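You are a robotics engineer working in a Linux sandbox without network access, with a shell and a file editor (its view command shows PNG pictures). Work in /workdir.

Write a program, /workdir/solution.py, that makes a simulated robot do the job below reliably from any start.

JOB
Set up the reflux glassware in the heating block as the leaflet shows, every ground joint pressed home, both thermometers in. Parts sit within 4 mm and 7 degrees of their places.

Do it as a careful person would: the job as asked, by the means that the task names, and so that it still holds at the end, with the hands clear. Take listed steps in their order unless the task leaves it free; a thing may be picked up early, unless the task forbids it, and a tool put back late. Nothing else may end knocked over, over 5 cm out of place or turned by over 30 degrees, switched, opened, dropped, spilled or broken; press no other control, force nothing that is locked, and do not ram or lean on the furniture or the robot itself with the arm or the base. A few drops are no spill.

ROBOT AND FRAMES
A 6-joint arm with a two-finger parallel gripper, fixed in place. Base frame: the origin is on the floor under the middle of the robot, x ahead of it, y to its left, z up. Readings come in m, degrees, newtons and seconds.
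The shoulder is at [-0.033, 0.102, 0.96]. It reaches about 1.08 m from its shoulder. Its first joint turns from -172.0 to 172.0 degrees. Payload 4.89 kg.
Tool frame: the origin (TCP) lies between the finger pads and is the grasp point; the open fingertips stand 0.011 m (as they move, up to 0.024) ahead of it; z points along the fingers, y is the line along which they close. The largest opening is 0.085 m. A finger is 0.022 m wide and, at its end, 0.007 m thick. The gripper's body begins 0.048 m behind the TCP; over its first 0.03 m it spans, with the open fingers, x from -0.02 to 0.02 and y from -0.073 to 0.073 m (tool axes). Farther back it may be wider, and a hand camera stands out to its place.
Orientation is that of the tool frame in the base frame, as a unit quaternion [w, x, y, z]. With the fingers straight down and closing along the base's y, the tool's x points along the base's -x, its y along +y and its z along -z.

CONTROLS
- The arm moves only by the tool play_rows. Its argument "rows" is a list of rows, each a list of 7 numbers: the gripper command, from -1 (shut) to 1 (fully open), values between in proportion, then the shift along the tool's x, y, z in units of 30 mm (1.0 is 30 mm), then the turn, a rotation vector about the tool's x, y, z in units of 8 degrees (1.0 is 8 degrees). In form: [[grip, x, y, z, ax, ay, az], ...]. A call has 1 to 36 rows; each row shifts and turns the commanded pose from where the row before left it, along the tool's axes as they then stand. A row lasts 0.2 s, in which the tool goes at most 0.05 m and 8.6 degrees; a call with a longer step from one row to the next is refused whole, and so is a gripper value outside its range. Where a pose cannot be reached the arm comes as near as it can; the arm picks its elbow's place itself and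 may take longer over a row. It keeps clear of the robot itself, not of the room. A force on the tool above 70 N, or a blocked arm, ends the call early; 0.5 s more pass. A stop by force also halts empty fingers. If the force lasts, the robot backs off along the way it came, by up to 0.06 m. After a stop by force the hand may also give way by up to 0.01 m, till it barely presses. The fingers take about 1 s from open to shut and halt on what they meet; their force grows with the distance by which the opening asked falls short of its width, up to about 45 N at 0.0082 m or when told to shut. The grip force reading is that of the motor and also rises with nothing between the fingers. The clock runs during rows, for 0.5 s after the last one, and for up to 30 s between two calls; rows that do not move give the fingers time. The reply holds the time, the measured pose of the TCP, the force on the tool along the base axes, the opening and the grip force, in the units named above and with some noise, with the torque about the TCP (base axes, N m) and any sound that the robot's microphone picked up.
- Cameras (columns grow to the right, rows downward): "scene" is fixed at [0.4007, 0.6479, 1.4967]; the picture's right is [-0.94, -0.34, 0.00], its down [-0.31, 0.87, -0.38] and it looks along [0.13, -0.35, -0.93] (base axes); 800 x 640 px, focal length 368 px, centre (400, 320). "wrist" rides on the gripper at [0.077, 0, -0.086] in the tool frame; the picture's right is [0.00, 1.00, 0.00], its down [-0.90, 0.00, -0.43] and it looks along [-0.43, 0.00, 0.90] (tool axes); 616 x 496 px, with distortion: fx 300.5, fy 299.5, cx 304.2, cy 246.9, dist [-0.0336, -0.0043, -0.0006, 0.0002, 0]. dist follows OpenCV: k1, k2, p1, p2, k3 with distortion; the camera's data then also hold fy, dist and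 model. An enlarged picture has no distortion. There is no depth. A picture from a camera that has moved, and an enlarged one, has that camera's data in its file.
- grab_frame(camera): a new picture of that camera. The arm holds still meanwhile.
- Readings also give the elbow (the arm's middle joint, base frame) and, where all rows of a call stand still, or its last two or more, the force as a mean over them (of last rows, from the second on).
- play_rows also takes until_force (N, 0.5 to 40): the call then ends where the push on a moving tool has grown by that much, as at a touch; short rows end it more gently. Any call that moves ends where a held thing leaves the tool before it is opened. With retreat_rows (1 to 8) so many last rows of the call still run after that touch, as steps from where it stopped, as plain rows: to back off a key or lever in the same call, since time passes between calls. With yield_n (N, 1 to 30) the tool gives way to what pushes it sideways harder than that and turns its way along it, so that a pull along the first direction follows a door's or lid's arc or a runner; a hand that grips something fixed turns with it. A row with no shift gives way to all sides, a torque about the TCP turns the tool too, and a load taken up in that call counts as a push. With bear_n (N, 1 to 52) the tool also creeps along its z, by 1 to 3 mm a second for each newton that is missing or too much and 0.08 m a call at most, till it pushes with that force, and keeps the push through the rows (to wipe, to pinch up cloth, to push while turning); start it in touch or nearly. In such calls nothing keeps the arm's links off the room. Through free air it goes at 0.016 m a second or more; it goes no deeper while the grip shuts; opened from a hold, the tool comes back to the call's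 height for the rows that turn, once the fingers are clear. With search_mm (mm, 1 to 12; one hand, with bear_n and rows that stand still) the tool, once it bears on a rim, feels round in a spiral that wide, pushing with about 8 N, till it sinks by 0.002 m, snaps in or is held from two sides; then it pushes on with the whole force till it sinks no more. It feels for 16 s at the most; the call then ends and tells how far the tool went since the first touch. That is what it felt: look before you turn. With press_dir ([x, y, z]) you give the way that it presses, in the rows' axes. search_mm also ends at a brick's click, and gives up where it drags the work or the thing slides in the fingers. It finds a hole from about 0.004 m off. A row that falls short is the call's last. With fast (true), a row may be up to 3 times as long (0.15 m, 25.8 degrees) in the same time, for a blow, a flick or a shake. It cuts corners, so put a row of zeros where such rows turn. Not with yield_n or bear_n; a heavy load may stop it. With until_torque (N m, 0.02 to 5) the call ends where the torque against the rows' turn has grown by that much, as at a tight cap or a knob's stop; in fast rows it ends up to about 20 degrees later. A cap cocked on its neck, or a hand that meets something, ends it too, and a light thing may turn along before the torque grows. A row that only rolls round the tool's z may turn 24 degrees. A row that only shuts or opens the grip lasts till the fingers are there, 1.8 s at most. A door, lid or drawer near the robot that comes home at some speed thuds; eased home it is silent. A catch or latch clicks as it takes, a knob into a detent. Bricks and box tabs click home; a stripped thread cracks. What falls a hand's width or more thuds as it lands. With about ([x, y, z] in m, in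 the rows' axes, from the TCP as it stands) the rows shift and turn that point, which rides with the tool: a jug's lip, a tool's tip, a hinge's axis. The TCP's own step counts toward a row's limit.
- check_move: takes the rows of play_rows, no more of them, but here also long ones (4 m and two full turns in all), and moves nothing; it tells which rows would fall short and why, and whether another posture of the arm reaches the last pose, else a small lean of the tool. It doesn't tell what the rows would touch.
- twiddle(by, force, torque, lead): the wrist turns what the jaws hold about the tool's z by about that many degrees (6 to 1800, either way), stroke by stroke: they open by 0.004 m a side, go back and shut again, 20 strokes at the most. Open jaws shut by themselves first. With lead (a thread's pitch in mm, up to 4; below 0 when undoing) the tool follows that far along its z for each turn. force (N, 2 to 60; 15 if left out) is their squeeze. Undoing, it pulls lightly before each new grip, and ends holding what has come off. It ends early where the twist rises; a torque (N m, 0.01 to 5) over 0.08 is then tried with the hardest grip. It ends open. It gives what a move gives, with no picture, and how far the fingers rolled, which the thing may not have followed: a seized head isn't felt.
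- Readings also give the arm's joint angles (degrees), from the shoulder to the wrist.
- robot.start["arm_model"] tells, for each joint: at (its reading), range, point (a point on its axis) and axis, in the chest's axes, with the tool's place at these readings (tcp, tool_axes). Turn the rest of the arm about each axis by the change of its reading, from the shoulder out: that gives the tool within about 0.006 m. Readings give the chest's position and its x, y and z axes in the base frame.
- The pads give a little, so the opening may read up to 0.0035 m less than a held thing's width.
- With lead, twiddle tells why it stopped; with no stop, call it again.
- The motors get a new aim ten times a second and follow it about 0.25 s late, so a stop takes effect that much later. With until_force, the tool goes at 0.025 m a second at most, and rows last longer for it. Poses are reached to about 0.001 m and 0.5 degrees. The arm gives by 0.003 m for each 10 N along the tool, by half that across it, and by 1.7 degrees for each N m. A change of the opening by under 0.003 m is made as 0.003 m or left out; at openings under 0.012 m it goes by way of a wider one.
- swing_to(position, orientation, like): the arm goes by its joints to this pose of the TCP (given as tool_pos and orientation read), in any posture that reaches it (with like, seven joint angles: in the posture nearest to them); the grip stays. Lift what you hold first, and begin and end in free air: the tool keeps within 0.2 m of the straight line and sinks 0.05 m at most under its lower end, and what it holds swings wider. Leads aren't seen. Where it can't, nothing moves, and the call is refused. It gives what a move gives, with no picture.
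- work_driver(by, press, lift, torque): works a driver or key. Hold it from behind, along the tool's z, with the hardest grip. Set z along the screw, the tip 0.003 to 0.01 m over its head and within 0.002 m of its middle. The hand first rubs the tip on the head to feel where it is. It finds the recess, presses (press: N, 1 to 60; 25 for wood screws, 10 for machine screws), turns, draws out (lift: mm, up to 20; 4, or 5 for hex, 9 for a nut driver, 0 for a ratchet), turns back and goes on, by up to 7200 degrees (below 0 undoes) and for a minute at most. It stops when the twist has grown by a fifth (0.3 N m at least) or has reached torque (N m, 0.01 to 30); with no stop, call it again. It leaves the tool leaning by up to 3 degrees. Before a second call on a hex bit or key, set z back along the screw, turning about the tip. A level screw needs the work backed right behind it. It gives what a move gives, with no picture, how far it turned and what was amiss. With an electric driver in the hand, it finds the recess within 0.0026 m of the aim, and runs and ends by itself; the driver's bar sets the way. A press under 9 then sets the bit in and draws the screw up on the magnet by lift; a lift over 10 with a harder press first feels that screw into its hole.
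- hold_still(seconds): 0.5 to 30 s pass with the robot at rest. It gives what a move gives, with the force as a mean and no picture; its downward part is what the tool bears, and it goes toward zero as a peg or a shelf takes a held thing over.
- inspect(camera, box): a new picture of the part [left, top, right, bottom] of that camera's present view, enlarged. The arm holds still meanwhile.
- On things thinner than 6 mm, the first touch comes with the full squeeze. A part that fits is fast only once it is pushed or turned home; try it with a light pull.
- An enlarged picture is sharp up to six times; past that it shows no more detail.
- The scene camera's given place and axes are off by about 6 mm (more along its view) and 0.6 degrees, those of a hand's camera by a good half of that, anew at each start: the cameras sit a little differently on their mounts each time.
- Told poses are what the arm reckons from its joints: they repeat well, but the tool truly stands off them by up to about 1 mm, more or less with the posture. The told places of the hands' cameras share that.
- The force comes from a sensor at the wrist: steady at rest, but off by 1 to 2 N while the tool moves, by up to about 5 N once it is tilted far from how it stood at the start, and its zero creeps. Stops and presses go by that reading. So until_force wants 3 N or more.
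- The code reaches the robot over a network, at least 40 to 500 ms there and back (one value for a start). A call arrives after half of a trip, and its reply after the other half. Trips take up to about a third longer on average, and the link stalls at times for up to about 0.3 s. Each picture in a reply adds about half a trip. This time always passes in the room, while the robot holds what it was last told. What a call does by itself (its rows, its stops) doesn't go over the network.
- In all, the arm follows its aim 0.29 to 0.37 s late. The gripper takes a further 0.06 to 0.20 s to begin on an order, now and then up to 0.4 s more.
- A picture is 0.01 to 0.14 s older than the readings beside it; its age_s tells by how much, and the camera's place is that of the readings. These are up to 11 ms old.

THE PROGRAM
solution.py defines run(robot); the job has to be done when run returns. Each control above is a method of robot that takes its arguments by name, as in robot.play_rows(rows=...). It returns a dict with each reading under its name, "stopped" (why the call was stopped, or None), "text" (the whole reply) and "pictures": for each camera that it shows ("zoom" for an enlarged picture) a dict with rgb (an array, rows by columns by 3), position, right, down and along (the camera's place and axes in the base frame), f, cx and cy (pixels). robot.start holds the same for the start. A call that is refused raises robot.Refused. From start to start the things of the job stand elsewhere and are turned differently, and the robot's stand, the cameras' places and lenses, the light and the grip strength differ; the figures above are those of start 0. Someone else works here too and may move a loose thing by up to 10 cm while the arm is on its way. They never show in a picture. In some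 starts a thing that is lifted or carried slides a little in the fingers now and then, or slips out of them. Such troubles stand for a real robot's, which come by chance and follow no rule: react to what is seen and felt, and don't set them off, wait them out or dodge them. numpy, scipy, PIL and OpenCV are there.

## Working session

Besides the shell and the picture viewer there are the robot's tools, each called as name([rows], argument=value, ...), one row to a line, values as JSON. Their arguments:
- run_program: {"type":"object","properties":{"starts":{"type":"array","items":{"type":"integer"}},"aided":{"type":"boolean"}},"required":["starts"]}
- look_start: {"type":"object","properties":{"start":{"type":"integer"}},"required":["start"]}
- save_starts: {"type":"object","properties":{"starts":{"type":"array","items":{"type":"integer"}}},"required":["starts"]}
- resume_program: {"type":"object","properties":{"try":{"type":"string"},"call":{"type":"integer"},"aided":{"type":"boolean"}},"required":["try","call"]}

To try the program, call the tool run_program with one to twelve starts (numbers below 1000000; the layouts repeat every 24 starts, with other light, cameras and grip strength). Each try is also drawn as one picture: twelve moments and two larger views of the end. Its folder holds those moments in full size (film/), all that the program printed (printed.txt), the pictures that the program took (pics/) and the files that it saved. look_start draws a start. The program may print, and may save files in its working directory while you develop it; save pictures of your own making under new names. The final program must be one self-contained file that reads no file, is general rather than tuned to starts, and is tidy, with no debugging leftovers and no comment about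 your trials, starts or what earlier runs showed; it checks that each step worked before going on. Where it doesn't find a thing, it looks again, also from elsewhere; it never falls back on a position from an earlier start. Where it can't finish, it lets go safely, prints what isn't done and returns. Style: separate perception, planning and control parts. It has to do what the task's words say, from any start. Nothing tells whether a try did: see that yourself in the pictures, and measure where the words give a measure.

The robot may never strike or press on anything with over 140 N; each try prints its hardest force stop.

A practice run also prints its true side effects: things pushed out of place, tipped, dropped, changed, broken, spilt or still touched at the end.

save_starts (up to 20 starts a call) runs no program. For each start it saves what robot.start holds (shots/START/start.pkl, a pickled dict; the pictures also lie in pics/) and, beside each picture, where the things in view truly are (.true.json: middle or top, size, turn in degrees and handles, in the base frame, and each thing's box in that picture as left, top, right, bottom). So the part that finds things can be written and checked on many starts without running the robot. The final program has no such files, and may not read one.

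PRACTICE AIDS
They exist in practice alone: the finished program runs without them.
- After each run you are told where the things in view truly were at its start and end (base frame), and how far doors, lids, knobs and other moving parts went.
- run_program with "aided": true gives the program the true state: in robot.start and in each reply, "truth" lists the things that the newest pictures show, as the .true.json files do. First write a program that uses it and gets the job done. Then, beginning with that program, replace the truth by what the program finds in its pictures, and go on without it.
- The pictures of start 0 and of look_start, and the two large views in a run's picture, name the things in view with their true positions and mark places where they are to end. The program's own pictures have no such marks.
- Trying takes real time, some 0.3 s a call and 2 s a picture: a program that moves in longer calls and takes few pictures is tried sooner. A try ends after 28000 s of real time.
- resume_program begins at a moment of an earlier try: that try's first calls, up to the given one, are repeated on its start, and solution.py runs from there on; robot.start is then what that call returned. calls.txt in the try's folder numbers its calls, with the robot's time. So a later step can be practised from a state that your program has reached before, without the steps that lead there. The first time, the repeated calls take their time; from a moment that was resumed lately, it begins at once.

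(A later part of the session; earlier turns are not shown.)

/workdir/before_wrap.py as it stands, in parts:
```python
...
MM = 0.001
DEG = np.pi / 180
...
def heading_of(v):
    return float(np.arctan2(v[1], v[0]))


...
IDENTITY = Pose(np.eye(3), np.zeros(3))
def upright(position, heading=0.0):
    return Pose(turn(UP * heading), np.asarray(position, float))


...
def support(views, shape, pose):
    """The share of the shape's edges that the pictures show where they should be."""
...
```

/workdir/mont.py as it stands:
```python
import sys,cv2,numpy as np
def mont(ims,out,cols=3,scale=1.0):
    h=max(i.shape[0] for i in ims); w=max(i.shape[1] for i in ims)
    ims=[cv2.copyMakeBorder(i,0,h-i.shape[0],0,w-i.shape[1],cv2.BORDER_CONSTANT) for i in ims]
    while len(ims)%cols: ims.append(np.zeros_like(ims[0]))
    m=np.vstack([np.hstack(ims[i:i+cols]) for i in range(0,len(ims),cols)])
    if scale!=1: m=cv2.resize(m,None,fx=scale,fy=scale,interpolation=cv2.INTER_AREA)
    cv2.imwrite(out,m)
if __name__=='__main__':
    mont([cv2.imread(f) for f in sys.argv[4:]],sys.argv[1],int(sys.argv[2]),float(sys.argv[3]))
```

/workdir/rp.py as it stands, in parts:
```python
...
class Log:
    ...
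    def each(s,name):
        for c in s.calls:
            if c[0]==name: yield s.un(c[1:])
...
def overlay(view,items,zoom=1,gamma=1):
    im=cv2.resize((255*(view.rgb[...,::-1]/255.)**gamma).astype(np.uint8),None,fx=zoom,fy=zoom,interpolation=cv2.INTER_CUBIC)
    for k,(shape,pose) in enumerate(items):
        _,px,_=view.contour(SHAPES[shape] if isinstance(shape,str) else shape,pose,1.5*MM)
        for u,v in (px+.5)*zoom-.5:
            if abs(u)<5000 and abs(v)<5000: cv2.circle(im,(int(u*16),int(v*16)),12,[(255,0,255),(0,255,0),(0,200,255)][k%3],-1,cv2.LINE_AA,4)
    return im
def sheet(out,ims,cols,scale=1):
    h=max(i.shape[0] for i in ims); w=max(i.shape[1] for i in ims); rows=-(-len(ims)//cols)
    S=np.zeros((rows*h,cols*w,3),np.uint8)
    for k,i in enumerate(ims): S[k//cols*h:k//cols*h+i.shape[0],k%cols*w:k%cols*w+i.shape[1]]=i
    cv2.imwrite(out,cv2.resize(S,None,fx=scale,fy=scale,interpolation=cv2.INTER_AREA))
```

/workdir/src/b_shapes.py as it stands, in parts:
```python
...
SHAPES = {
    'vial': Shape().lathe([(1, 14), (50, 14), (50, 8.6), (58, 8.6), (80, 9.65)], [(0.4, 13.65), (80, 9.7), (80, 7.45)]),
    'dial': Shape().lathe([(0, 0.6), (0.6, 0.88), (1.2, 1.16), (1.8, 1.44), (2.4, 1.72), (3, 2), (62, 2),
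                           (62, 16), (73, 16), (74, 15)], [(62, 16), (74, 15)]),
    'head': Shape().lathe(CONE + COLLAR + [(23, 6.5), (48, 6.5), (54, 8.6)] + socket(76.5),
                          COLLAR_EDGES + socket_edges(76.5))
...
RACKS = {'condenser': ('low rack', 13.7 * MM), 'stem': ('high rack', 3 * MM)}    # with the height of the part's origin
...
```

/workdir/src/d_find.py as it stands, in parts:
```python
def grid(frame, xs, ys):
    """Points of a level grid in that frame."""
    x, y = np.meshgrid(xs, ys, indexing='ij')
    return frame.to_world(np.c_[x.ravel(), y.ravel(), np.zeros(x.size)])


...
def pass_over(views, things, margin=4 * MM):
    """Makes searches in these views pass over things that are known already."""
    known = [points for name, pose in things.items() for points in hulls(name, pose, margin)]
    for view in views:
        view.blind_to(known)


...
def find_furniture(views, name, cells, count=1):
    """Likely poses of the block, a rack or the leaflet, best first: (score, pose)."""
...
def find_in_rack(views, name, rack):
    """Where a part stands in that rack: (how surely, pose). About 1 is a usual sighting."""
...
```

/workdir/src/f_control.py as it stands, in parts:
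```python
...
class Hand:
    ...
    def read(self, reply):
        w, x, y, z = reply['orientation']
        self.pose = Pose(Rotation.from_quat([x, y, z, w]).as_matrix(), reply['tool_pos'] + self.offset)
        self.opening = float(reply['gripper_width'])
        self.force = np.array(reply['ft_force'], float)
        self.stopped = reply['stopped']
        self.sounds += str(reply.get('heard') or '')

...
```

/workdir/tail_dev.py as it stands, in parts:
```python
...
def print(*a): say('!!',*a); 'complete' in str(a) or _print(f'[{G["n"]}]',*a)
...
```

run_program(starts=[96,97,98,99])

```text
start 96: the program ran to its end; ended at 724 s after 292 calls; force stops 0; side effects: none; picture: runs/033_start96/film.png
truly, at the start (base frame, m): heating block middle [0.509, 0.442, 0.759], turned 108.0 degrees; reaction vial middle [0.416, 0.623, 0.78], turned -129.0 degrees; stem thermometer middle [0.794, 0.431, 0.831], turned -50.0 degrees; dial thermometer middle [0.603, 0.292, 0.757], turned -163.0 degrees; two-necked head middle [0.825, 0.225, 0.749], turned -57.0 degrees; thermometer adapter middle [0.421, 0.547, 0.751], turned -104.0 degrees; air condenser middle [0.451, 0.731, 0.811], turned -11.0 degrees; drying tube middle [0.659, 0.591, 0.75], turned -61.0 degrees
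truly, at the end (base frame, m): heating block middle [0.509, 0.442, 0.759], turned 108.0 degrees; reaction vial middle [0.509, 0.443, 0.788], turned -172.0 degrees; stem thermometer middle [0.508, 0.446, 0.862], turned 61.0 degrees; dial thermometer middle [0.522, 0.397, 0.785], turned -132.0 degrees; two-necked head middle [0.503, 0.465, 0.849], turned 106.0 degrees; thermometer adapter middle [0.508, 0.447, 0.885], turned -35.0 degrees; air condenser middle [0.496, 0.489, 0.927], turned 95.0 degrees; drying tube middle [0.496, 0.492, 1.003], turned -162.0 degrees
[292] snaps 4 END mounted 7 clock 723 cpu 186 rss 474

start 97: the program ran to its end; ended at 668 s after 301 calls; force stops 0; side effects: none; picture: runs/033_start97/film.png
truly, at the start (base frame, m): heating block middle [0.606, 0.464, 0.759], turned -136.0 degrees; reaction vial middle [0.317, 0.798, 0.78], turned -55.0 degrees; stem thermometer middle [0.851, 0.407, 0.831], turned -47.0 degrees; dial thermometer middle [0.782, 0.254, 0.75], turned -91.0 degrees; two-necked head middle [0.726, 0.488, 0.749], turned 149.0 degrees; thermometer adapter middle [0.483, 0.628, 0.751], turned -163.0 degrees; air condenser middle [0.453, 0.795, 0.811], turned -38.0 degrees; drying tube middle [0.504, 0.493, 0.75], turned 25.0 degrees
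truly, at the end (base frame, m): heating block middle [0.606, 0.464, 0.759], turned -136.0 degrees; reaction vial middle [0.606, 0.464, 0.788], turned -87.0 degrees; stem thermometer middle [0.604, 0.463, 0.862], turned -160.0 degrees; dial thermometer middle [0.64, 0.497, 0.785], turned 125.0 degrees; two-necked head middle [0.59, 0.448, 0.849], turned -137.0 degrees; thermometer adapter middle [0.604, 0.462, 0.885], turned -36.0 degrees; air condenser middle [0.573, 0.432, 0.927], turned -110.0 degrees; drying tube middle [0.572, 0.43, 1.004], turned -18.0 degrees
[301] snaps 4 END mounted 7 clock 668 cpu 215 rss 468

start 98: the program ran to its end; ended at 931 s after 368 calls; force stops 0; side effects: none; picture: runs/033_start98/film.png
truly, at the start (base frame, m): heating block middle [0.751, 0.187, 0.759], turned -80.0 degrees; reaction vial middle [0.616, 0.479, 0.78], turned -7.0 degrees; stem thermometer middle [0.815, 0.329, 0.831], turned -31.0 degrees; dial thermometer middle [0.93, 0.248, 0.757], turned 164.0 degrees; two-necked head middle [0.52, 0.468, 0.749], turned 36.0 degrees; thermometer adapter middle [0.432, 0.421, 0.751], turned -44.0 degrees; air condenser middle [0.512, 0.761, 0.811], turned -62.0 degrees; drying tube middle [0.397, 0.647, 0.75], turned -150.0 degrees; glassware stand middle [0.538, 0.713, 0.757], turned -62.0 degrees
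truly, at the end (base frame, m): heating block middle [0.751, 0.187, 0.759], turned -80.0 degrees; reaction vial middle [0.751, 0.186, 0.788], turned 87.0 degrees; stem thermometer middle [0.752, 0.184, 0.862], turned -67.0 degrees; dial thermometer middle [0.743, 0.234, 0.785], turned 17.0 degrees; two-necked head middle [0.756, 0.163, 0.849], turned -79.0 degrees; thermometer adapter middle [0.752, 0.183, 0.885], turned -104.0 degrees; air condenser middle [0.761, 0.14, 0.927], turned -52.0 degrees; drying tube middle [0.761, 0.137, 1.003], turned 74.0 degrees
[186]    STOPPED stopped in row 8: the held thing left the tool; the commanded pose is now the me
[187] Setback with the thermometer adapter: it slipped out of the fingers.
[368] snaps 4 END mounted 7 clock 931 cpu 254 rss 500

start 99: the program ran to its end; ended at 655 s after 279 calls; force stops 0; side effects: none; picture: runs/033_start99/film.png
truly, at the start (base frame, m): heating block middle [0.467, 0.508, 0.759], turned 12.0 degrees; reaction vial middle [0.614, 0.288, 0.78], turned -63.0 degrees; stem thermometer middle [0.861, 0.386, 0.831], turned -56.0 degrees; dial thermometer middle [0.838, 0.194, 0.75], turned -53.0 degrees; two-necked head middle [0.701, 0.23, 0.749], turned -162.0 degrees; thermometer adapter middle [0.539, 0.414, 0.751], turned 68.0 degrees; air condenser middle [0.447, 0.78, 0.811], turned -58.0 degrees; drying tube middle [0.736, 0.537, 0.75], turned -126.0 degrees
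truly, at the end (base frame, m): heating block middle [0.467, 0.508, 0.759], turned 12.0 degrees; reaction vial middle [0.468, 0.508, 0.788], turned -43.0 degrees; stem thermometer middle [0.471, 0.508, 0.862], turned -36.0 degrees; dial thermometer middle [0.418, 0.498, 0.785], turned 73.0 degrees; two-necked head middle [0.491, 0.512, 0.849], turned 11.0 degrees; thermometer adapter middle [0.472, 0.508, 0.885], turned 102.0 degrees; air condenser middle [0.514, 0.516, 0.927], turned -47.0 degrees; drying tube middle [0.518, 0.516, 1.003], turned 112.0 degrees
[279] snaps 4 END mounted 7 clock 654 cpu 198 rss 452
```

```bash
cd /workdir && grep -n -B9 -A14 "slipped" runs/033_start98/verbose.txt | cut -c1-200; grep -c "touch(4)" runs/033_*/verbose.txt; grep -h "find_in_hand" runs/033_*/verbose.txt | cut -c1-100 | awk '{print}' | grep -E "[ \[-][1-9][0-9]*\.[0-9]" | head -20
```

```text
54-[170 p61 ]    turn_stack 50.7 True 0.9s
55-[175 p63 ]    find_stack lean [-0.  -0.2] yaw -0.5 head  0.6s
56-[175 p63 ] == adapter clock 462 cpu 166 rss 390
57-[177 p64 ]    find_on_bench adapter 1.20 0.70 0.59  0.3s
58-[179 p65 ]    refine adapter 1.31  0.2s
59-[179 p65 ]    grasp_to_mount adapter cost 0.4 lean 38 open 14 1.0s
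60-[182 p66 ]    still_there adapter True 1.36 0.1s
61-[184 p66 ]    close_on [ 0.3 -0.1  0.2] w 22.1 F [-0.6 -0.2  1. ] 0.0s
62-[186 p66 ] !!    STOPPED stopped in row 8: the held thing left the tool; the commanded pose is now the me
63:[187 p66 ] !! Setback with the thermometer adapter: it slipped out of the fingers.
64-[192 p68 ]    find_stack lean [ 0.  -0.2] yaw -0.1 head  0.6s
65-[192 p68 ] == adapter clock 510 cpu 173 rss 390
66-[194 p69 ]    unknown_spots 3 0.1s
67-[206 p75 ]    find_on_bench adapter 1.00 0.67 0.62  1.4s
68-[208 p76 ]    find_on_bench adapter 1.13 0.62 0.60  0.3s
69-[210 p77 ]    refine adapter 1.27  0.2s
70-[210 p77 ]    grasp_to_mount adapter cost 8.1 lean 70 open 14 1.4s
71-[210 p77 ]    grasp_to_mount adapter cost 1.0 lean 38 open 14 1.0s
72-[210 p77 ]    relaying adapter cost 2.2 to [613.2 489.8 750.7] 3.5s
73-[213 p78 ]    still_there adapter True 1.40 0.1s
74-[215 p78 ]    close_on [-0.2 -0.6  0.1] w 21.2 F [-0.2 -0.4 -0.3] 0.0s
75-[220 p78 ]    move touch(3) to seat [-136.3  301.1 -110.3] F [0.2 0.3 0.3] w 21.2 0.0s
76-[225 p79 ]    find_on_bench adapter 1.20 0.66 0.54  0.3s
77-[227 p80 ]    refine adapter 1.27  0.2s
runs/033_start96/verbose.txt:8
runs/033_start97/verbose.txt:7
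runs/033_start98/verbose.txt:7
runs/033_start99/verbose.txt:7
[ 89 p39 ]    find_in_hand dial d [0.6 0.5 1. ] [-0.4  0.4  0.5] prior  post  1.3s
[119 p49 ]    find_in_hand head d [ 0.4 -0.4  0.6] [-0.  -0.2  0. ] prior  post  2.6s
[194 p73 ]    find_in_hand stem d [ 0.  -0.  -0.1] [-0.  -0.1 -0. ] prior  post  2.0s
[225 p83 ]    find_in_hand condenser d [-0.8  0.   0.6] [-0.1 -0.1  0. ] prior  post  1.7s
[255 p93 ]    find_in_hand tube d [ 0.1 -0.5  0. ] [-0.1 -0.   0.1] prior  post  1.0s
[ 97 p42 ]    find_in_hand dial d [ 0.5 -0.4  0. ] [-0.2 -0.2  0.2] prior  post  1.4s
[144 p55 ]    find_in_hand head d [-0.  -0.4  0. ] [ 0.1 -0.  -0.1] prior  post  2.4s
[205 p75 ]    find_in_hand stem d [-0.4 -0.6  0.1] [ 0.3 -0.2  0. ] prior  post  2.0s
[235 p85 ]    find_in_hand condenser d [ 0.4 -0.6  0.3] [ 0.1 -0.1 -0. ] prior  post  1.6s
[264 p95 ]    find_in_hand tube d [ 0.2 -0.   0.5] [-0.   0.1  0. ] prior  post  1.1s
[119 p47 ]    find_in_hand dial d [-0.2  0.   0.1] [ 0.2  0.1 -0.1] prior  post  1.4s
[147 p57 ]    find_in_hand head d [ 0.1 -0.4  0.8] [-0.  -0.1  0. ] prior  post  2.4s
[237 p84 ]    find_in_hand adapter d [ 0.1 -0.8  2.3] [-0.1 -0.6  0.1] prior  post  0.6s
[268 p94 ]    find_in_hand stem d [-0.2 -0.9  0.1] [-0.2 -0.3  0. ] prior  post  2.0s
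[299 p104]    find_in_hand condenser d [ 0.2  0.1 -0. ] [ 0.2 -0.  -0. ] prior  post  1.6s
[330 p114]    find_in_hand tube d [ 0.1 -0.1  0.1] [-0.2  0.1  0.1] prior  post  1.0s
[ 91 p39 ]    find_in_hand dial d [ 0.2 -0.   0.4] [-0.2  0.1  0.1] prior  post  1.2s
[120 p49 ]    find_in_hand head d [ 0.4 -0.4  0.2] [-0.3 -0.1  0.2] prior  post  2.6s
[181 p69 ]    find_in_hand stem d [-0.2 -0.5  0. ] [ 0.  -0.2  0. ] prior  post  2.1s
[211 p79 ]    find_in_hand condenser d [ 0.1 -0.6  0.2] [ 0.4 -0.1  0. ] prior  post  1.7s
```

run_program(starts=[100,101,102,103])

```text
start 100: the program ran to its end; ended at 753 s after 301 calls; force stops 0; side effects: none; picture: runs/034_start100/film.png
truly, at the start (base frame, m): heating block middle [0.62, 0.619, 0.759], turned 15.0 degrees; reaction vial middle [0.412, 0.667, 0.78], turned 71.0 degrees; stem thermometer middle [0.661, 0.299, 0.831], turned -75.0 degrees; dial thermometer middle [0.717, 0.573, 0.75], turned 63.0 degrees; two-necked head middle [0.498, 0.404, 0.749], turned 55.0 degrees; thermometer adapter middle [0.368, 0.862, 0.751], turned -31.0 degrees; air condenser middle [0.456, 0.824, 0.811], turned -53.0 degrees; drying tube middle [0.512, 0.534, 0.75], turned -128.0 degrees
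truly, at the end (base frame, m): heating block middle [0.62, 0.619, 0.759], turned 15.0 degrees; reaction vial middle [0.621, 0.619, 0.788], turned -154.0 degrees; stem thermometer middle [0.624, 0.619, 0.862], turned 76.0 degrees; dial thermometer middle [0.575, 0.607, 0.785], turned 103.0 degrees; two-necked head middle [0.644, 0.625, 0.849], turned 16.0 degrees; thermometer adapter middle [0.625, 0.619, 0.885], turned -152.0 degrees; air condenser middle [0.668, 0.631, 0.927], turned -108.0 degrees; drying tube middle [0.671, 0.631, 1.003], turned 165.0 degrees
[301] snaps 4 END mounted 7 clock 752 cpu 155 rss 470

start 101: the program ran to its end; ended at 1286 s after 458 calls; force stops 0; side effects: none; picture: runs/034_start101/film.png
truly, at the start (base frame, m): heating block middle [0.632, 0.429, 0.759], turned 38.0 degrees; reaction vial middle [0.577, 0.293, 0.78], turned 29.0 degrees; stem thermometer middle [0.899, 0.207, 0.831], turned -39.0 degrees; dial thermometer middle [0.745, 0.332, 0.757], turned 137.0 degrees; two-necked head middle [0.687, 0.25, 0.749], turned -157.0 degrees; thermometer adapter middle [0.491, 0.405, 0.751], turned -93.0 degrees; air condenser middle [0.533, 0.65, 0.811], turned -67.0 degrees; drying tube middle [0.736, 0.389, 0.75], turned -148.0 degrees; glassware stand middle [0.555, 0.599, 0.757], turned -67.0 degrees
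truly, at the end (base frame, m): heating block middle [0.632, 0.429, 0.759], turned 38.0 degrees; reaction vial middle [0.633, 0.429, 0.788], turned 94.0 degrees; stem thermometer middle [0.636, 0.43, 0.863], turned 1.0 degrees; dial thermometer middle [0.592, 0.4, 0.785], turned 80.0 degrees; two-necked head middle [0.652, 0.443, 0.849], turned 38.0 degrees; thermometer adapter middle [0.638, 0.431, 0.885], turned 128.0 degrees; air condenser middle [0.673, 0.457, 0.927], turned -9.0 degrees; drying tube middle [0.676, 0.458, 1.003], turned 167.0 degrees
[289] Setback with the stem thermometer: it was not found.
[458] snaps 4 END mounted 7 clock 1285 cpu 279 rss 540

start 102: the program ran to its end; ended at 933 s after 374 calls; force stops 0; side effects: none; picture: runs/034_start102/film.png
truly, at the start (base frame, m): heating block middle [0.639, 0.394, 0.759], turned 173.0 degrees; reaction vial middle [0.474, 0.574, 0.78], turned 112.0 degrees; stem thermometer middle [0.815, 0.219, 0.831], turned -46.0 degrees; dial thermometer middle [0.958, 0.299, 0.75], turned -167.0 degrees; two-necked head middle [0.69, 0.605, 0.749], turned 106.0 degrees; thermometer adapter middle [0.615, 0.707, 0.751], turned -83.0 degrees; air condenser middle [0.496, 0.657, 0.811], turned -35.0 degrees; drying tube middle [0.443, 0.479, 0.75], turned -21.0 degrees; glassware stand middle [0.541, 0.626, 0.757], turned -35.0 degrees
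truly, at the end (base frame, m): heating block middle [0.639, 0.394, 0.759], turned 173.0 degrees; reaction vial middle [0.638, 0.394, 0.788], turned 9.0 degrees; stem thermometer middle [0.635, 0.394, 0.862], turned 125.0 degrees; dial thermometer middle [0.687, 0.389, 0.785], turned -90.0 degrees; two-necked head middle [0.616, 0.397, 0.849], turned 171.0 degrees; thermometer adapter middle [0.635, 0.394, 0.885], turned -114.0 degrees; air condenser middle [0.592, 0.401, 0.927], turned 127.0 degrees; drying tube middle [0.59, 0.401, 1.004], turned -177.0 degrees; glassware stand middle [0.801, 0.235, 0.765], turned -46.0 degrees
[374] snaps 4 END mounted 7 clock 933 cpu 182 rss 480

start 103: the program ran to its end; ended at 792 s after 312 calls; force stops 0; side effects: none; picture: runs/034_start103/film.png
truly, at the start (base frame, m): heating block middle [0.732, 0.527, 0.759], turned 97.0 degrees; reaction vial middle [0.627, 0.629, 0.78], turned 24.0 degrees; stem thermometer middle [0.871, 0.313, 0.831], turned -66.0 degrees; dial thermometer middle [0.679, 0.323, 0.75], turned -44.0 degrees; two-necked head middle [0.659, 0.396, 0.749], turned -51.0 degrees; thermometer adapter middle [0.549, 0.607, 0.751], turned 112.0 degrees; air condenser middle [0.466, 0.738, 0.811], turned -41.0 degrees; drying tube middle [0.502, 0.575, 0.75], turned -61.0 degrees
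truly, at the end (base frame, m): heating block middle [0.732, 0.527, 0.759], turned 97.0 degrees; reaction vial middle [0.732, 0.528, 0.788], turned -88.0 degrees; stem thermometer middle [0.73, 0.53, 0.862], turned -138.0 degrees; dial thermometer middle [0.739, 0.478, 0.785], turned 167.0 degrees; two-necked head middle [0.728, 0.55, 0.849], turned 98.0 degrees; thermometer adapter middle [0.73, 0.53, 0.885], turned -170.0 degrees; air condenser middle [0.724, 0.573, 0.927], turned 28.0 degrees; drying tube middle [0.722, 0.575, 1.004], turned -173.0 degrees
[312] snaps 4 END mounted 7 clock 791 cpu 149 rss 448
```

```bash
cd /workdir && grep -n "" runs/034_start101/verbose.txt | cut -c1-150 | sed -n '1,16p'; echo ...; awk '/== stem/{f=1} f' runs/034_start101/verbose.txt | cut -c1-150 | head -62; echo; grep -E "relaying|touch|==" runs/034_start102/verbose.txt | cut -c1-130
```

```text
1:[ 16 p8  ]    find_all_furniture ['leaflet', 'block', 'low rack', 'high rack'] 12.5s
2:[ 29 p14 ]    calibrate [ 6.3  2.1 -5.7] [-0.2  0.5 -0.3] z 0.7397  0.96 0.96 0.95 0.93 0.97 0.96 0.9s
3:[ 29 p14 ]    unknown_spots 14 0.1s
4:[ 57 p28 ]    find_on_bench vial 0.86 0.48 0.46 0.46  10.4s
5:[ 57 p28 ]    find_on_bench dial 0.98 0.66 0.51 0.46  9.9s
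6:[ 57 p28 ]    find_on_bench head 0.77 0.50 0.43 0.40  15.4s
7:[ 57 p28 ]    find_on_bench adapter 0.99 0.69 0.50 0.49  1.6s
8:[ 57 p28 ]    find_on_bench tube 0.63 0.59 0.50 0.48  6.5s
9:[ 57 p28 ]    unknown_spots 14 0.4s
10:[ 85 p42 ]    find_on_bench tube 0.77 0.65 0.38 0.36  12.3s
11:[ 85 p42 ] == vial clock 242 cpu 93 rss 422
12:[ 87 p43 ]    find_on_bench vial 0.75 0.38 0.21 0.19  0.3s
13:[ 89 p44 ]    find_on_bench vial 0.74 0.34 0.32 0.29  0.5s
14:[ 89 p44 ]    refine vial 0.81  0.1s
15:[ 89 p44 ]    grasp_to_mount vial cost 0.0 lean 0 open 14 4.7s
16:[ 92 p45 ]    still_there vial True 0.85 0.1s
...
[233 p87 ] == stem clock 641 cpu 143 rss 422
[237 p89 ]    refine stem 0.02  0.1s
[239 p90 ]    unknown_spots 0 0.1s
[241 p91 ]    unknown_spots 0 0.1s
[257 p99 ]    unknown_spots 7 0.5s
[285 p113]    find_on_bench stem 0.58 0.39 0.38 0.38  20.3s
[287 p114]    find_on_bench stem 0.46 0.45  0.2s
[289 p115]    find_on_bench stem 0.36 0.36  0.6s
[289 p115]    refine stem 0.35  0.1s
[289 p115]    refine stem 0.35  0.1s
[289 p115] !! Setback with the stem thermometer: it was not found.
[305 p123]    find_all_furniture ['leaflet', 'block', 'low rack', 'high rack'] 18.0s
[318 p129]    calibrate [ 6.9  1.7 -6.4] [-0.3  0.4 -0.2] z 0.7400  0.77 0.76 0.72 0.71 0.86 0.64 1.0s
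[318 p129]    unknown_spots 6 0.1s
[330 p135]    find_on_bench tube 0.73 0.70 0.54 0.51  2.8s
[334 p137]    find_stack lean [-0.2  0.3] yaw 0.5 adapter  0.8s
[334 p137] == stem clock 958 cpu 221 rss 480
[338 p139]    refine stem 0.91  0.1s
[338 p139]    grasp_to_mount stem cost 0.1 lean 0 open 14 1.1s
[341 p140]    still_there stem True 0.97 0.1s
[343 p140]    close_on [ 0.  -0.2  0.4] w 13.6 F [-0.4  0.3 -0.2] 0.0s
[346 p141]    find_stack lean [0.1 0.2] yaw 0.0 adapter  0.4s
[346 p141]    regard_carrier stem 0.72 0.75 0.5s
[348 p143]    find_in_hand stem d [0.8 0.7 0.1] [-0.3 -0.2  0. ] prior  post  1.9s
[356 p143]    move touch(4) to seat [ 0.6 -0.8  0.2] F [-1.1  0.2  0.7] w 13.6 0.0s
[365 p147]    find_stack lean [0.1 0.3] yaw 0.3 stem  2.2s
[365 p147]    find_in_seat stem 0.89 proud -0.4  0.1s
[365 p147] == condenser clock 1039 cpu 231 rss 480
[369 p149]    refine condenser 1.26  0.1s
[369 p149]    grasp_to_mount condenser cost 0.0 lean 0 open 14 3.6s
[372 p150]    still_there condenser True 1.36 0.1s
[374 p150]    close_on [ 0.2  0.1 -0. ] w 25.7 F [ 0.1 -0.4  1.4] 0.0s
[378 p151]    find_stack lean [0.4 0.3] yaw 0.6 stem  0.6s
[378 p151]    regard_carrier condenser 0.63 0.66 0.6s
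[380 p153]    find_in_hand condenser d [-0.6 -0.3  0.3] [-0.3 -0.1  0. ] prior  post  1.6s
[385 p153]    move touch(4) to seat [0.6 0.3 1.5] F [-0.7  0.5  0.8] w 25.7 0.0s
[386 p153]    heard snap
[387 p153]    move touch(17) to seat [ 1.6  1.5 -0.2] F [-0.8  0.   1.4] w 25.7 0.0s
[396 p157]    find_stack lean [2.4 0.6] yaw 2.7 condenser  1.7s
[396 p157]    find_in_seat condenser 0.73 proud 0.3  0.0s
[400 p157]    close_on [-0.   0.  -0.4] w 25.7 F [0.  0.4 0.3] 0.0s
[403 p157]    turn_stack -2.7 True 1.3s
[408 p159]    find_stack lean [2.4 0.8] yaw 0.8 condenser  1.0s
[408 p159] == tube clock 1159 cpu 246 rss 480
[410 p160]    find_on_bench tube 0.84 0.54  0.2s
[412 p161]    refine tube 0.86  0.2s
[412 p161]    grasp_to_mount tube cost 3.3 lean 70 open 14 1.0s
[415 p162]    still_there tube True 1.11 0.1s
[417 p162]    close_on [-0.3  0.2  0.4] w 20.8 F [-0.9 -0.2  0.2] 0.0s
[420 p163]    find_stack lean [2.3 1.1] yaw -2.0 condenser  0.8s
[420 p163]    regard_carrier tube 0.50 0.67 0.9s
[422 p165]    find_in_hand tube d [-0.3  0.1 -0.1] [-0.1 -0.  -0.2] prior  post  0.8s
[427 p165]    move touch(4) to seat [0.2 0.2 2.2] F [-3.5  2.3  1. ] w 20.8 0.0s
[428 p165]    heard snap
[429 p165]    move touch(17) to seat [ 0.2 -0.1  0.9] F [-3.   2.4  0.6] w 20.8 0.0s
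[438 p169]    find_stack lean [2.5 1.1] yaw 0.2 tube  4.0s
[438 p169]    find_in_seat tube 0.97 proud 0.6  0.1s
[456 p185]    find_stack lean [2.5 1. ] yaw 0.5 tube  18.3s
[456 p185]    find_in_seat vial 0.72 proud -0.4  0.1s
[456 p185]    find_in_seat dial 1.19 proud -0.2  0.1s
[456 p185]    find_in_seat head 1.23 proud 0.0  0.1s
[456 p185]    find_in_seat adapter 0.96 proud 0.2  0.1s

[ 55 p27 ] == vial clock 118 cpu 57 rss 379
[ 75 p33 ]    move touch(4) to seat [0.4 0.4 0.3] F [ 1.4 -0.7 -0.1] w 27.6 0.0s
[ 84 p37 ] == dial clock 206 cpu 63 rss 379
[ 88 p39 ]    relaying dial cost 1.9 to [328.4 694.1 741.5] 2.3s
[ 98 p40 ]    move touch(3) to seat [-358.4  306.7   -6.2] F [ 0.4  0.8 -0.9] w 31.6 0.0s
[122 p46 ]    move touch(4) to seat [-0. -0.  0.] F [ 0.  -0.1  0.2] w 31.3 0.0s
[131 p50 ] == head clock 324 cpu 77 rss 379
[135 p52 ]    relaying head cost 0.7 to [310.7 706.5 749.3] 2.7s
[145 p53 ]    move touch(3) to seat [-329.1  313.3  -58.9] F [ 0.6  0.7 -1.2] w 19.2 0.0s
[169 p59 ]    move touch(4) to seat [-0.2 -0.3  2.2] F [1.7 0.  1.6] w 19.2 0.0s
[171 p59 ]    move touch(17) to seat [-0.1 -0.4  2. ] F [ 2.  -0.6  4. ] w 19.2 0.0s
[184 p63 ]    move touch(4)  F [ 1.3 -0.8  0.2] w 0.0 0.0s
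[185 p63 ]    move touch(25)  F [ 0.5 -0.8  1.1] w 0.0 0.0s
[205 p69 ] == adapter clock 512 cpu 101 rss 384
[209 p71 ]    relaying adapter cost 0.0 to [322.6 679.1 750.9] 2.6s
[219 p72 ]    move touch(3) to seat [-317.6  285.6 -113.8] F [ 0.7  0.5 -1.2] w 22.0 0.0s
[242 p78 ]    move touch(4) to seat [-0.3 -0.4  1.2] F [ 1.3 -0.1  1.1] w 21.1 0.0s
[244 p78 ]    move touch(17) to seat [ 0.2 -0.3  0.2] F [ 1.1 -1.3  1.6] w 21.1 0.0s
[253 p82 ] == stem clock 630 cpu 115 rss 386
[274 p88 ]    move touch(4) to seat [-0.2 -0.2 -0.6] F [ 1.1  0.  -0.1] w 13.6 0.0s
[283 p92 ] == condenser clock 712 cpu 129 rss 392
[302 p98 ]    move touch(4) to seat [-0.2  0.6  0.7] F [ 0.3 -0.3 -0.7] w 26.0 0.0s
[315 p102]    move touch(4)  F [0.1 0.  1.5] w 0.0 0.0s
[316 p102]    move touch(25)  F [-0.6 -0.4  2.7] w 0.0 0.0s
[324 p106] == tube clock 822 cpu 149 rss 393
[343 p112]    move touch(4) to seat [ 0.2 -0.6  1.7] F [2.2 0.3 1.1] w 20.8 0.0s
[345 p112]    move touch(17) to seat [-1.1 -0.5  0.2] F [ 2.3 -0.5  2.9] w 20.8 0.0s
```

```bash
cd /workdir && cat rp.py; sed -n 40,80p tail_dev.py | cut -c1-220
```

```text
import glob,pickle,sys,time
for f in sorted(glob.glob('src/*.py')): exec(open(f).read())
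from mont import mont
np.set_printoptions(linewidth=200,suppress=True,precision=2)
NAMES={'vial':'reaction vial','dial':'dial thermometer','head':'two-necked head','adapter':'thermometer adapter','stem':'stem thermometer','condenser':'air condenser','tube':'drying tube','block':'heating block'}
class Log:
    def __init__(s,run):
        s.dir=sorted(glob.glob(f'runs/{run}*'))[-1] if not run.startswith('runs') else run
        s.pics,s.calls=pickle.load(open(s.dir+'/log.pkl','rb')); s.v={}
    def view(s,i,mount=IDENTITY):
        if i not in s.v:
            p=dict(s.pics[i][0]); p['rgb']=cv2.imdecode(p['rgb'],1); s.v[i]=View(p,mount,p.get('fingers',np.zeros((0,4)))); s.v[i].index=i
        s.v[i].camera=s.v[i].told@mount
        return s.v[i]
    def truth(s,i,name): return next((t for t in s.pics[i][1] or [] if t['name']==NAMES.get(name,name)),None)
    def un(s,o):
        if isinstance(o,tuple) and o and isinstance(o[0],str) and o[0]=='View': return s.view(o[1],s.un(o[2]))
        if isinstance(o,tuple) and o and isinstance(o[0],str) and o[0]=='Pose': return Pose(o[1],o[2])
        if isinstance(o,dict): return {k:s.un(v) for k,v in o.items()}
        if isinstance(o,list): return [s.un(v) for v in o]
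        if isinstance(o,tuple): return tuple(s.un(v) for v in o)
        return o
    def each(s,name):
        for c in s.calls:
            if c[0]==name: yield s.un(c[1:])
    def planner(s,name):
        th,fr,_=[c for c in s.each('bench') if c[2]==name][-1]
        return Planner(Arm(pickle.load(open('shots/3/start.pkl','rb'))),Bench(fr,th,list(PARTS)[:list(PARTS).index(name)]))
def overlay(view,items,zoom=1,gamma=1):
    im=cv2.resize((255*(view.rgb[...,::-1]/255.)**gamma).astype(np.uint8),None,fx=zoom,fy=zoom,interpolation=cv2.INTER_CUBIC)
    for k,(shape,pose) in enumerate(items):
        _,px,_=view.contour(SHAPES[shape] if isinstance(shape,str) else shape,pose,1.5*MM)
        for u,v in (px+.5)*zoom-.5:
            if abs(u)<5000 and abs(v)<5000: cv2.circle(im,(int(u*16),int(v*16)),12,[(255,0,255),(0,255,0),(0,200,255)][k%3],-1,cv2.LINE_AA,4)
    return im
def sheet(out,ims,cols,scale=1):
    h=max(i.shape[0] for i in ims); w=max(i.shape[1] for i in ims); rows=-(-len(ims)//cols)
    S=np.zeros((rows*h,cols*w,3),np.uint8)
    for k,i in enumerate(ims): S[k//cols*h:k//cols*h+i.shape[0],k%cols*w:k%cols*w+i.shape[1]]=i
    cv2.imwrite(out,cv2.resize(S,None,fx=scale,fy=scale,interpolation=cv2.INTER_AREA))
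        t=time.process_time(); r=f(*a,**k); CALLS.append((name,pack(a),pack(k),pack(r)))
        txt=show(a,r)
        if txt: say('  ',name,txt,f'{time.process_time()-t:.1f}s')
        return r
    globals()[name]=g
spy('find_all_furniture',lambda a,r:str(list(r)))
spy('find_on_bench',lambda a,r:f'{a[1]} '+' '.join(f'{s:.2f}' for s,_ in r)+(' '+err(a[1],r[0][1]) if r else ''))
spy('unknown_spots',lambda a,r:str(len(r)))
spy('refine',lambda a,r:f'{a[1]} {r[0]:.2f} '+err(a[1],r[1]))
spy('calibrate',lambda a,r:f'{r[0].p/MM} {turn_vector(r[0].R)/DEG} z {r[1].p[2]:.4f} '+err('block',r[1])+' '+' '.join(f'{support([v],a[1],r[1]):.2f}' for v in a[0]))
spy('find_in_hand',lambda a,r:f'{a[1]} d {(r.p-a[3].p)@a[3].R/MM} {np.cross(a[3].axis,r.axis)/DEG} prior '+err(a[1],a[2]@a[3])+' post '+err(a[1],a[2]@r))
spy('find_stack',lambda a,r:f'lean {r.axis[:2]/DEG} yaw {wrap(heading_of(r.R[:,0])-heading_of(G["job"].bench.things["block"].R[:,0]))/DEG:.1f} '+' '.join(n+' '+err(n,r@p) for n,p in list(stack_of(a[1]).items())[-1:]))
spy('find_in_seat',lambda a,r:f'{a[1]} {r[0]:.2f} proud {r[1]/MM:.1f} '+err(a[1],a[2]))
def spym(cls,name,show):
    f=getattr(cls,name)
    def g(*a,**k):
        t=time.process_time(); r=f(*a,**k); txt=show(a,k,r)
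        if txt: say('  ',name,txt,f'{time.process_time()-t:.1f}s')
        return r
    setattr(cls,name,g)
spym(Planner,'grasp_to_mount',lambda a,k,r:f'{a[1]} '+('None' if r is None else f'cost {r[0]:.1f} lean {angle_between(r[1].part.axis,[0,0,-1])/DEG:.0f} open {(r[1].opening-r[1].width)/MM:.0f}'))
spym(Planner,'relaying',lambda a,k,r:f'{a[1]} '+('None' if r is None else f'cost {r[0].cost:.1f} to {r[1].p/MM}'))
spym(Scout,'still_there',lambda a,k,r:f'{a[1]} {r} {SUP[-1]/PARTS[a[1]].clear:.2f}')
SUP=[]; _sup=support
def support(*a): SUP.append(_sup(*a)); return SUP[-1]
spym(Scout,'regard_carrier',lambda a,k,r:f'{a[1]} {SUP[-2]:.2f} {SUP[-1]:.2f}')
spym(Mover,'turn_stack',lambda a,k,r:f'{a[1]/DEG:.1f} {r}')
spym(Mover,'press_from_above',lambda a,k,r:a[1])
spym(Bench,'place_block',lambda a,k,r:err('block',a[1]))
def _mv(a,k,r):
    m=a[0]; h=m.hand
    if 'until_force' in k and not r:
        s=''
        if m.load is not None and PARTS[m.load.name].carrier in m.bench.things:
            s=f'to seat {((h.pose@m.load.pose).p-m.bench.seat(m.load.name).p)/MM}'
        return f'touch({k["until_force"]}) {s} F {h.force} w {h.opening/MM:.1f}'
spym(Mover,'move',_mv)
spym(Mover,'close_on',lambda a,k,r:f'{(r.p-a[1].tool.p)/MM} w {a[0].hand.opening/MM:.1f} F {a[0].hand.force}')
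_m=Job.mount
def _mount(s,name): say('==',name,f'clock {G["clock"]:.0f} cpu {time.process_time()-G["t0"]:.0f} rss {resource.getrusage(0).ru_maxrss//1024}'); CALLS.append(('bench',pack(dict(s.bench.things)),pack(s.bench.frame),name));
Job.mount=_mount
```

```bash
cd /workdir && cat > e10.py <<'E'
exec(open('rp.py').read())
L=Log('034_start101')
for a,k,r in L.each('find_all_furniture'):
    print({n:(p.p.round(3),round(heading_of(p.R[:,0])/DEG)) for n,p in r.items()})
    for n in RACKS:
        s,p=find_in_rack(a[0],n,r[RACKS[n][0]]); print('   ',n,round(s,2),p.p.round(3))
for th,fr,n in L.each('bench'):
    if n in('vial','stem'): print(n,{n:(p.p.round(3),round(heading_of(p.R[:,0])/DEG)) for n,p in th.items() if n in('stem','high rack','low rack','condenser')})
a,k,r=next(L.each('find_all_furniture'))
ims=[overlay(v,[(n,p) for n,p in r.items()]) for v in a[0]]
sheet('v_101.png',ims,4,0.6)
E
python e10.py
```

```text
{'leaflet': (array([0.77, 0.69, 0.74]), -55), 'block': (array([0.62, 0.43, 0.74]), 38), 'low rack': (array([0.55, 0.6 , 0.74]), 115), 'high rack': (array([0.47, 0.96, 0.74]), 45)}
    condenser 0.83 [0.53 0.64 0.75]
    stem 0.05 [0.46 0.96 0.74]
{'leaflet': (array([0.77, 0.69, 0.74]), -55), 'block': (array([0.63, 0.43, 0.74]), 38), 'low rack': (array([0.56, 0.59, 0.74]), 113), 'high rack': (array([0.88, 0.21, 0.74]), 141)}
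    condenser 1.22 [0.54 0.65 0.75]
    stem 0.89 [0.89 0.2  0.74]
vial {'low rack': (array([0.55, 0.6 , 0.74]), 117), 'high rack': (array([0.47, 0.95, 0.74]), 45), 'condenser': (array([0.54, 0.65, 0.75]), 0), 'stem': (array([0.47, 0.96, 0.74]), 0)}
stem {'low rack': (array([0.55, 0.6 , 0.74]), 117), 'high rack': (array([0.47, 0.95, 0.74]), 45), 'condenser': (array([0.54, 0.65, 0.75]), 0), 'stem': (array([0.47, 0.96, 0.74]), 0)}
stem {'low rack': (array([0.56, 0.6 , 0.74]), 113), 'high rack': (array([0.88, 0.21, 0.74]), 141), 'condenser': (array([0.53, 0.65, 0.75]), 0), 'stem': (array([0.89, 0.2 , 0.74]), 0)}
```

View /workdir/v_101.png

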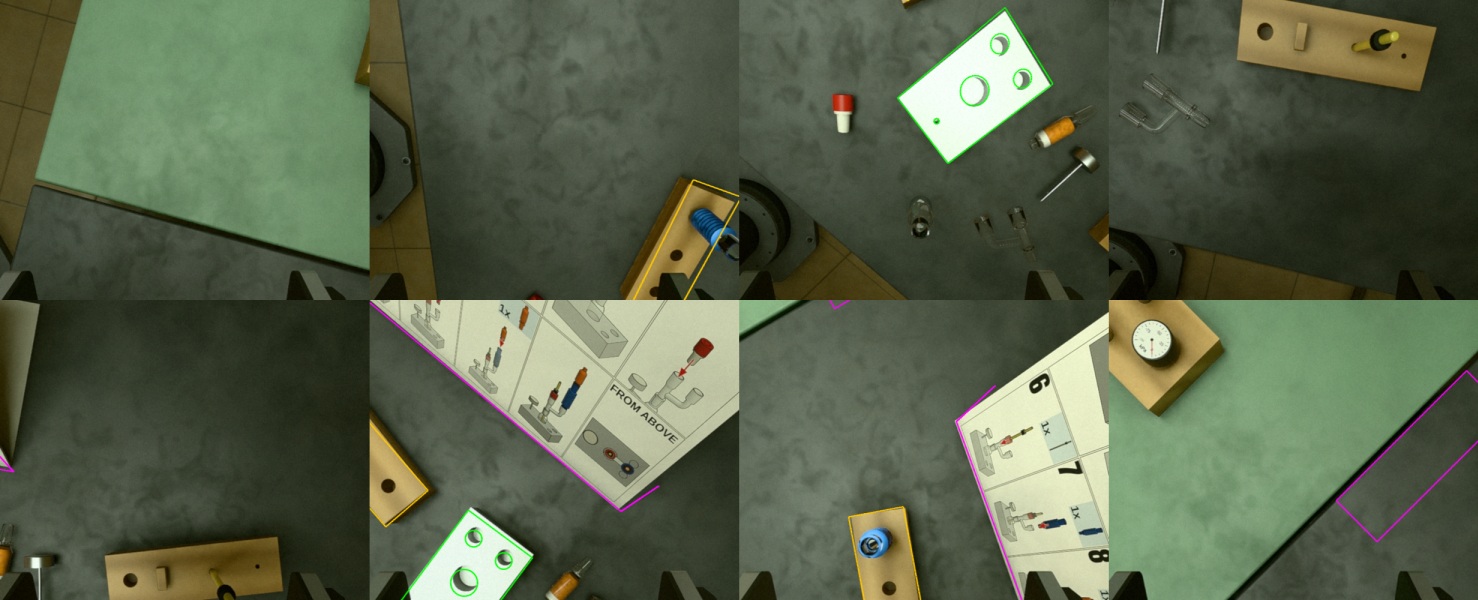

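```bash
cd /workdir && cat > e11.py <<'E'
exec(open('rp.py').read())
L=Log('034_start101')
a,k,r=next(L.each('find_all_furniture'))
views,frame=a
near = grid(frame, np.arange(0.03, 0.52, 0.006), np.arange(-0.56, 0.56, 0.006))
pass_over(views,{n:r[n] for n in('leaflet','block')})
for name,(rack,_) in RACKS.items():
    pass_over(views,{n:r[n] for n in('leaflet','block')})
    c=find_furniture(views,rack,near,6)
    for s,p in c: print(rack,round(s,2),p.p.round(3),round(heading_of(p.R[:,0])/DEG),'sup',[round(support([v],SHAPES[rack],p),2) for v in views],'part',round(find_in_rack(views,name,p)[0],2))
T=upright([0.884,0.218,0.74],141*DEG)
pass_over(views,{n:r[n] for n in('leaflet','block')})
sheet('v_101.png',[overlay(v,[('high rack',T)]) for v in views[2:5]]+[(v.heeded*200).astype(np.uint8)[...,None].repeat(3,2) for v in views[2:5]],3,0.6)
E
python e11.py
```

```text
low rack 0.56 [0.55 0.6  0.74] 115 sup [0.0, 0.12, 0.0, 0.0, 0.0, 0.86, 0.86, 0.0] part 0.83
low rack 0.43 [0.87 0.23 0.74] 141 sup [0.0, 0.0, 0.11, 0.78, 0.14, 0.0, 0.0, 0.0] part 0.4
low rack 0.38 [0.49 0.98 0.74] 45 sup [0.0, 0.0, 0.0, 0.0, 0.0, 0.0, 0.0, 0.4] part 0.06
low rack 0.37 [0.14 0.71 0.74] 45 sup [0.44, 0.0, 0.0, 0.0, 0.0, 0.0, 0.0, 0.0] part 0.12
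low rack 0.28 [0.27 0.75 0.74] 45 sup [0.45, 0.0, 0.0, 0.0, 0.0, 0.0, -0.06, -0.01] part 0.19
low rack 0.27 [0.37 0.95 0.74] 45 sup [-0.0, 0.0, 0.0, 0.0, 0.0, 0.0, 0.0, 0.34] part 0.22
high rack 0.39 [0.47 0.96 0.74] 45 sup [0.0, 0.0, 0.0, 0.0, 0.0, 0.0, -0.0, 0.38] part 0.05
high rack 0.39 [0.15 0.72 0.74] 45 sup [0.44, 0.0, 0.0, 0.0, 0.0, 0.0, 0.0, 0.0] part 0.04
high rack 0.36 [0.88 0.23 0.74] 141 sup [0.0, 0.0, 0.0, 0.09, 0.71, 0.0, 0.0, 0.0] part -0.02
high rack 0.34 [0.26 0.74 0.74] 45 sup [0.45, 0.0, 0.0, 0.0, 0.0, 0.0, 0.02, -0.04] part 0.18
high rack 0.3 [0.55 0.59 0.74] 109 sup [0.0, 0.01, -0.0, 0.0, 0.0, -0.05, 0.73, 0.0] part 0.27
high rack 0.28 [0.65 0.51 0.74] 18 sup [0.0, 0.0, 0.01, 0.0, 0.0, 0.08, 0.0, 0.0] part 0.17
```

View /workdir/v_101.png

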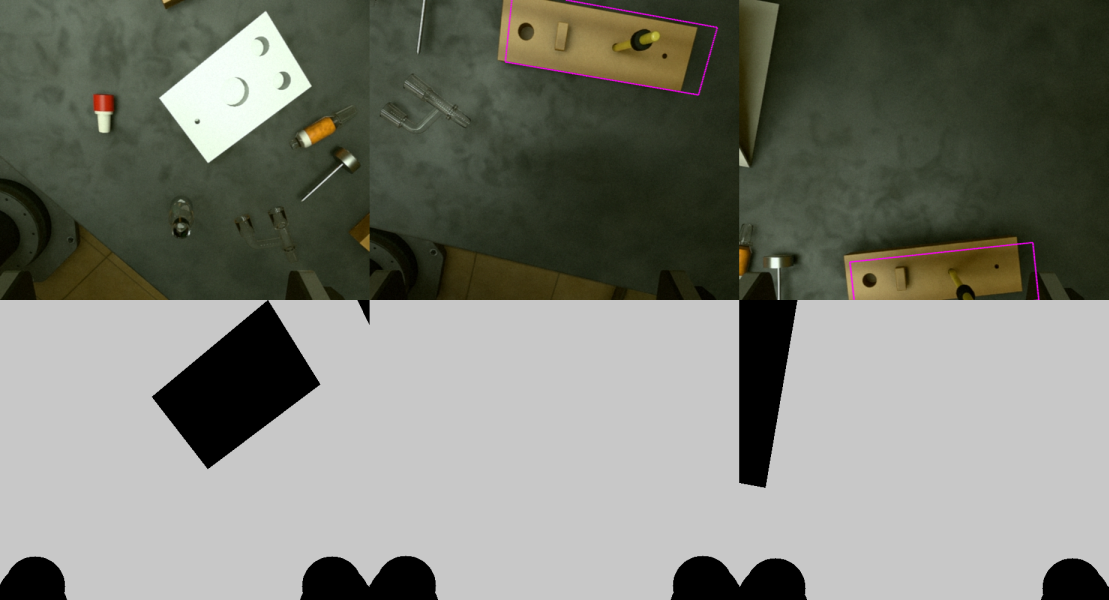

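```bash
cd /workdir && cat > e12.py <<'E'
exec(open('rp.py').read())
runs=sorted(glob.glob('runs/02[5-9]*')+glob.glob('runs/03*'))[int(sys.argv[1])::2]
for run in runs:
    try: L=Log(run)
    except Exception: continue
    a,k,r=next(L.each('find_all_furniture')); views,frame=a
    mount=next(L.each('calibrate'))[2][0]
    near = grid(frame, np.arange(0.03, 0.52, 0.006), np.arange(-0.56, 0.56, 0.006))
    s=run[5:].replace('start','')+f' m{np.linalg.norm(mount.p)/MM:.0f} '
    for m in (IDENTITY,mount):
        for v in views: v.camera=v.told@m
        pass_over(views,{n:r[n] for n in('leaflet',) if n in r})
        s+='| B '+' '.join(f'{100*x:.0f}' for x,_ in find_furniture(views,'block',near,2))
        for name,(rack,_) in RACKS.items():
            pass_over(views,{n:r[n] for n in('leaflet','block') if n in r})
            c=find_furniture(views,rack,near,3)
            s+=f' {rack[0]} '+' '.join(f'{100*x:.0f}/{100*find_in_rack(views,name,p)[0]:.0f}' for x,p in c[:2])
    print(s,flush=True)
E
(OMP_NUM_THREADS=1 timeout 570 python e12.py 0 > o1.txt 2>&1 &) ; OMP_NUM_THREADS=1 timeout 570 python e12.py 1 > o2.txt 2>&1; sleep 5; sort o1.txt o2.txt
```

```text
027_29 m4 | B 75 39 l 64/152 57/20 h 54/72 43/3| B 74 38 l 65/153 52/25 h 46/90 46/33
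027_31 m9 | B 70 34 l 59/69 57/146 h 48/85 41/2| B 78 42 l 69/152 61/73 h 57/86 42/13
027_48 m4 | B 79 41 l 72/139 63/51 h 65/71 46/73| B 74 43 l 66/38 63/144 h 65/69 51/68
027_49 m7 | B 71 35 l 69/151 57/66 h 57/109 44/2| B 68 42 l 62/63 57/153 h 51/110 41/1
029_51 m2 | B 84 40 l 70/64 60/150 h 76/104 41/3| B 84 41 l 71/63 69/150 h 75/104 39/3
029_52 m5 | B 76 34 l 65/39 62/147 h 43/104 42/36| B 85 41 l 67/48 58/148 h 53/105 43/3
029_54 m4 | B 68 34 l 65/117 41/63 h 51/67 40/21| B 79 41 l 71/140 64/59 h 47/67 47/15
029_74 m2 | B 78 34 l 66/157 54/83 h 51/104 42/97| B 83 38 l 70/157 67/85 h 55/109 45/99
030_32 m2 | B 82 38 l 60/37 59/149 h 64/91 52/80| B 81 36 l 65/149 58/34 h 54/67 52/78
030_33 m2 | B 71 41 l 70/138 60/39 h 64/87 39/45| B 83 38 l 64/146 59/42 h 68/85 40/42
030_51 m2 | B 85 40 l 70/65 60/148 h 76/105 41/3| B 84 41 l 71/63 67/148 h 75/103 39/2
032_108 m5 | B 79 39 l 67/146 67/59 h 75/123 53/53| B 84 42 l 69/55 69/145 h 70/123 52/52
032_12 m5 | B 71 38 l 70/137 61/47 h 70/115 50/54| B 82 42 l 73/147 70/56 h 75/115 47/64
032_133 m5 | B 75 38 l 65/52 64/141 h 71/109 41/2| B 71 38 l 70/58 66/149 h 60/110 39/4
032_160 m7 | B 61 38 l 57/139 46/44 h 59/94 43/26| B 75 37 l 58/146 58/47 h 57/97 44/16
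033_96 m8 | B 78 42 l 71/55 69/141 h 68/83 55/61| B 78 48 l 69/143 64/51 h 63/82 53/75
033_97 m4 | B 74 42 l 63/152 62/59 h 52/92 42/44| B 80 41 l 67/49 66/152 h 57/102 44/42
033_98 m5 | B 80 36 l 71/67 67/156 h 62/111 41/10| B 85 41 l 71/65 62/155 h 61/113 43/73
033_99 m3 | B 82 38 l 69/147 68/45 h 76/101 40/2| B 82 41 l 70/36 68/147 h 78/106 40/2
034_100 m4 | B 78 39 l 68/147 65/47 h 52/106 41/33| B 83 41 l 71/150 66/51 h 47/108 44/35
034_101 m9 | B 68 40 l 56/83 43/40 h 39/5 39/4| B 78 39 l 66/141 58/29 h 52/34 48/82
034_102 m6 | B 83 41 l 72/144 63/64 h 51/115 39/8| B 79 39 l 72/147 63/64 h 56/114 42/33
034_103 m7 | B 71 32 l 60/150 56/61 h 46/89 40/3| B 78 38 l 73/154 65/46 h 56/89 40/89
```

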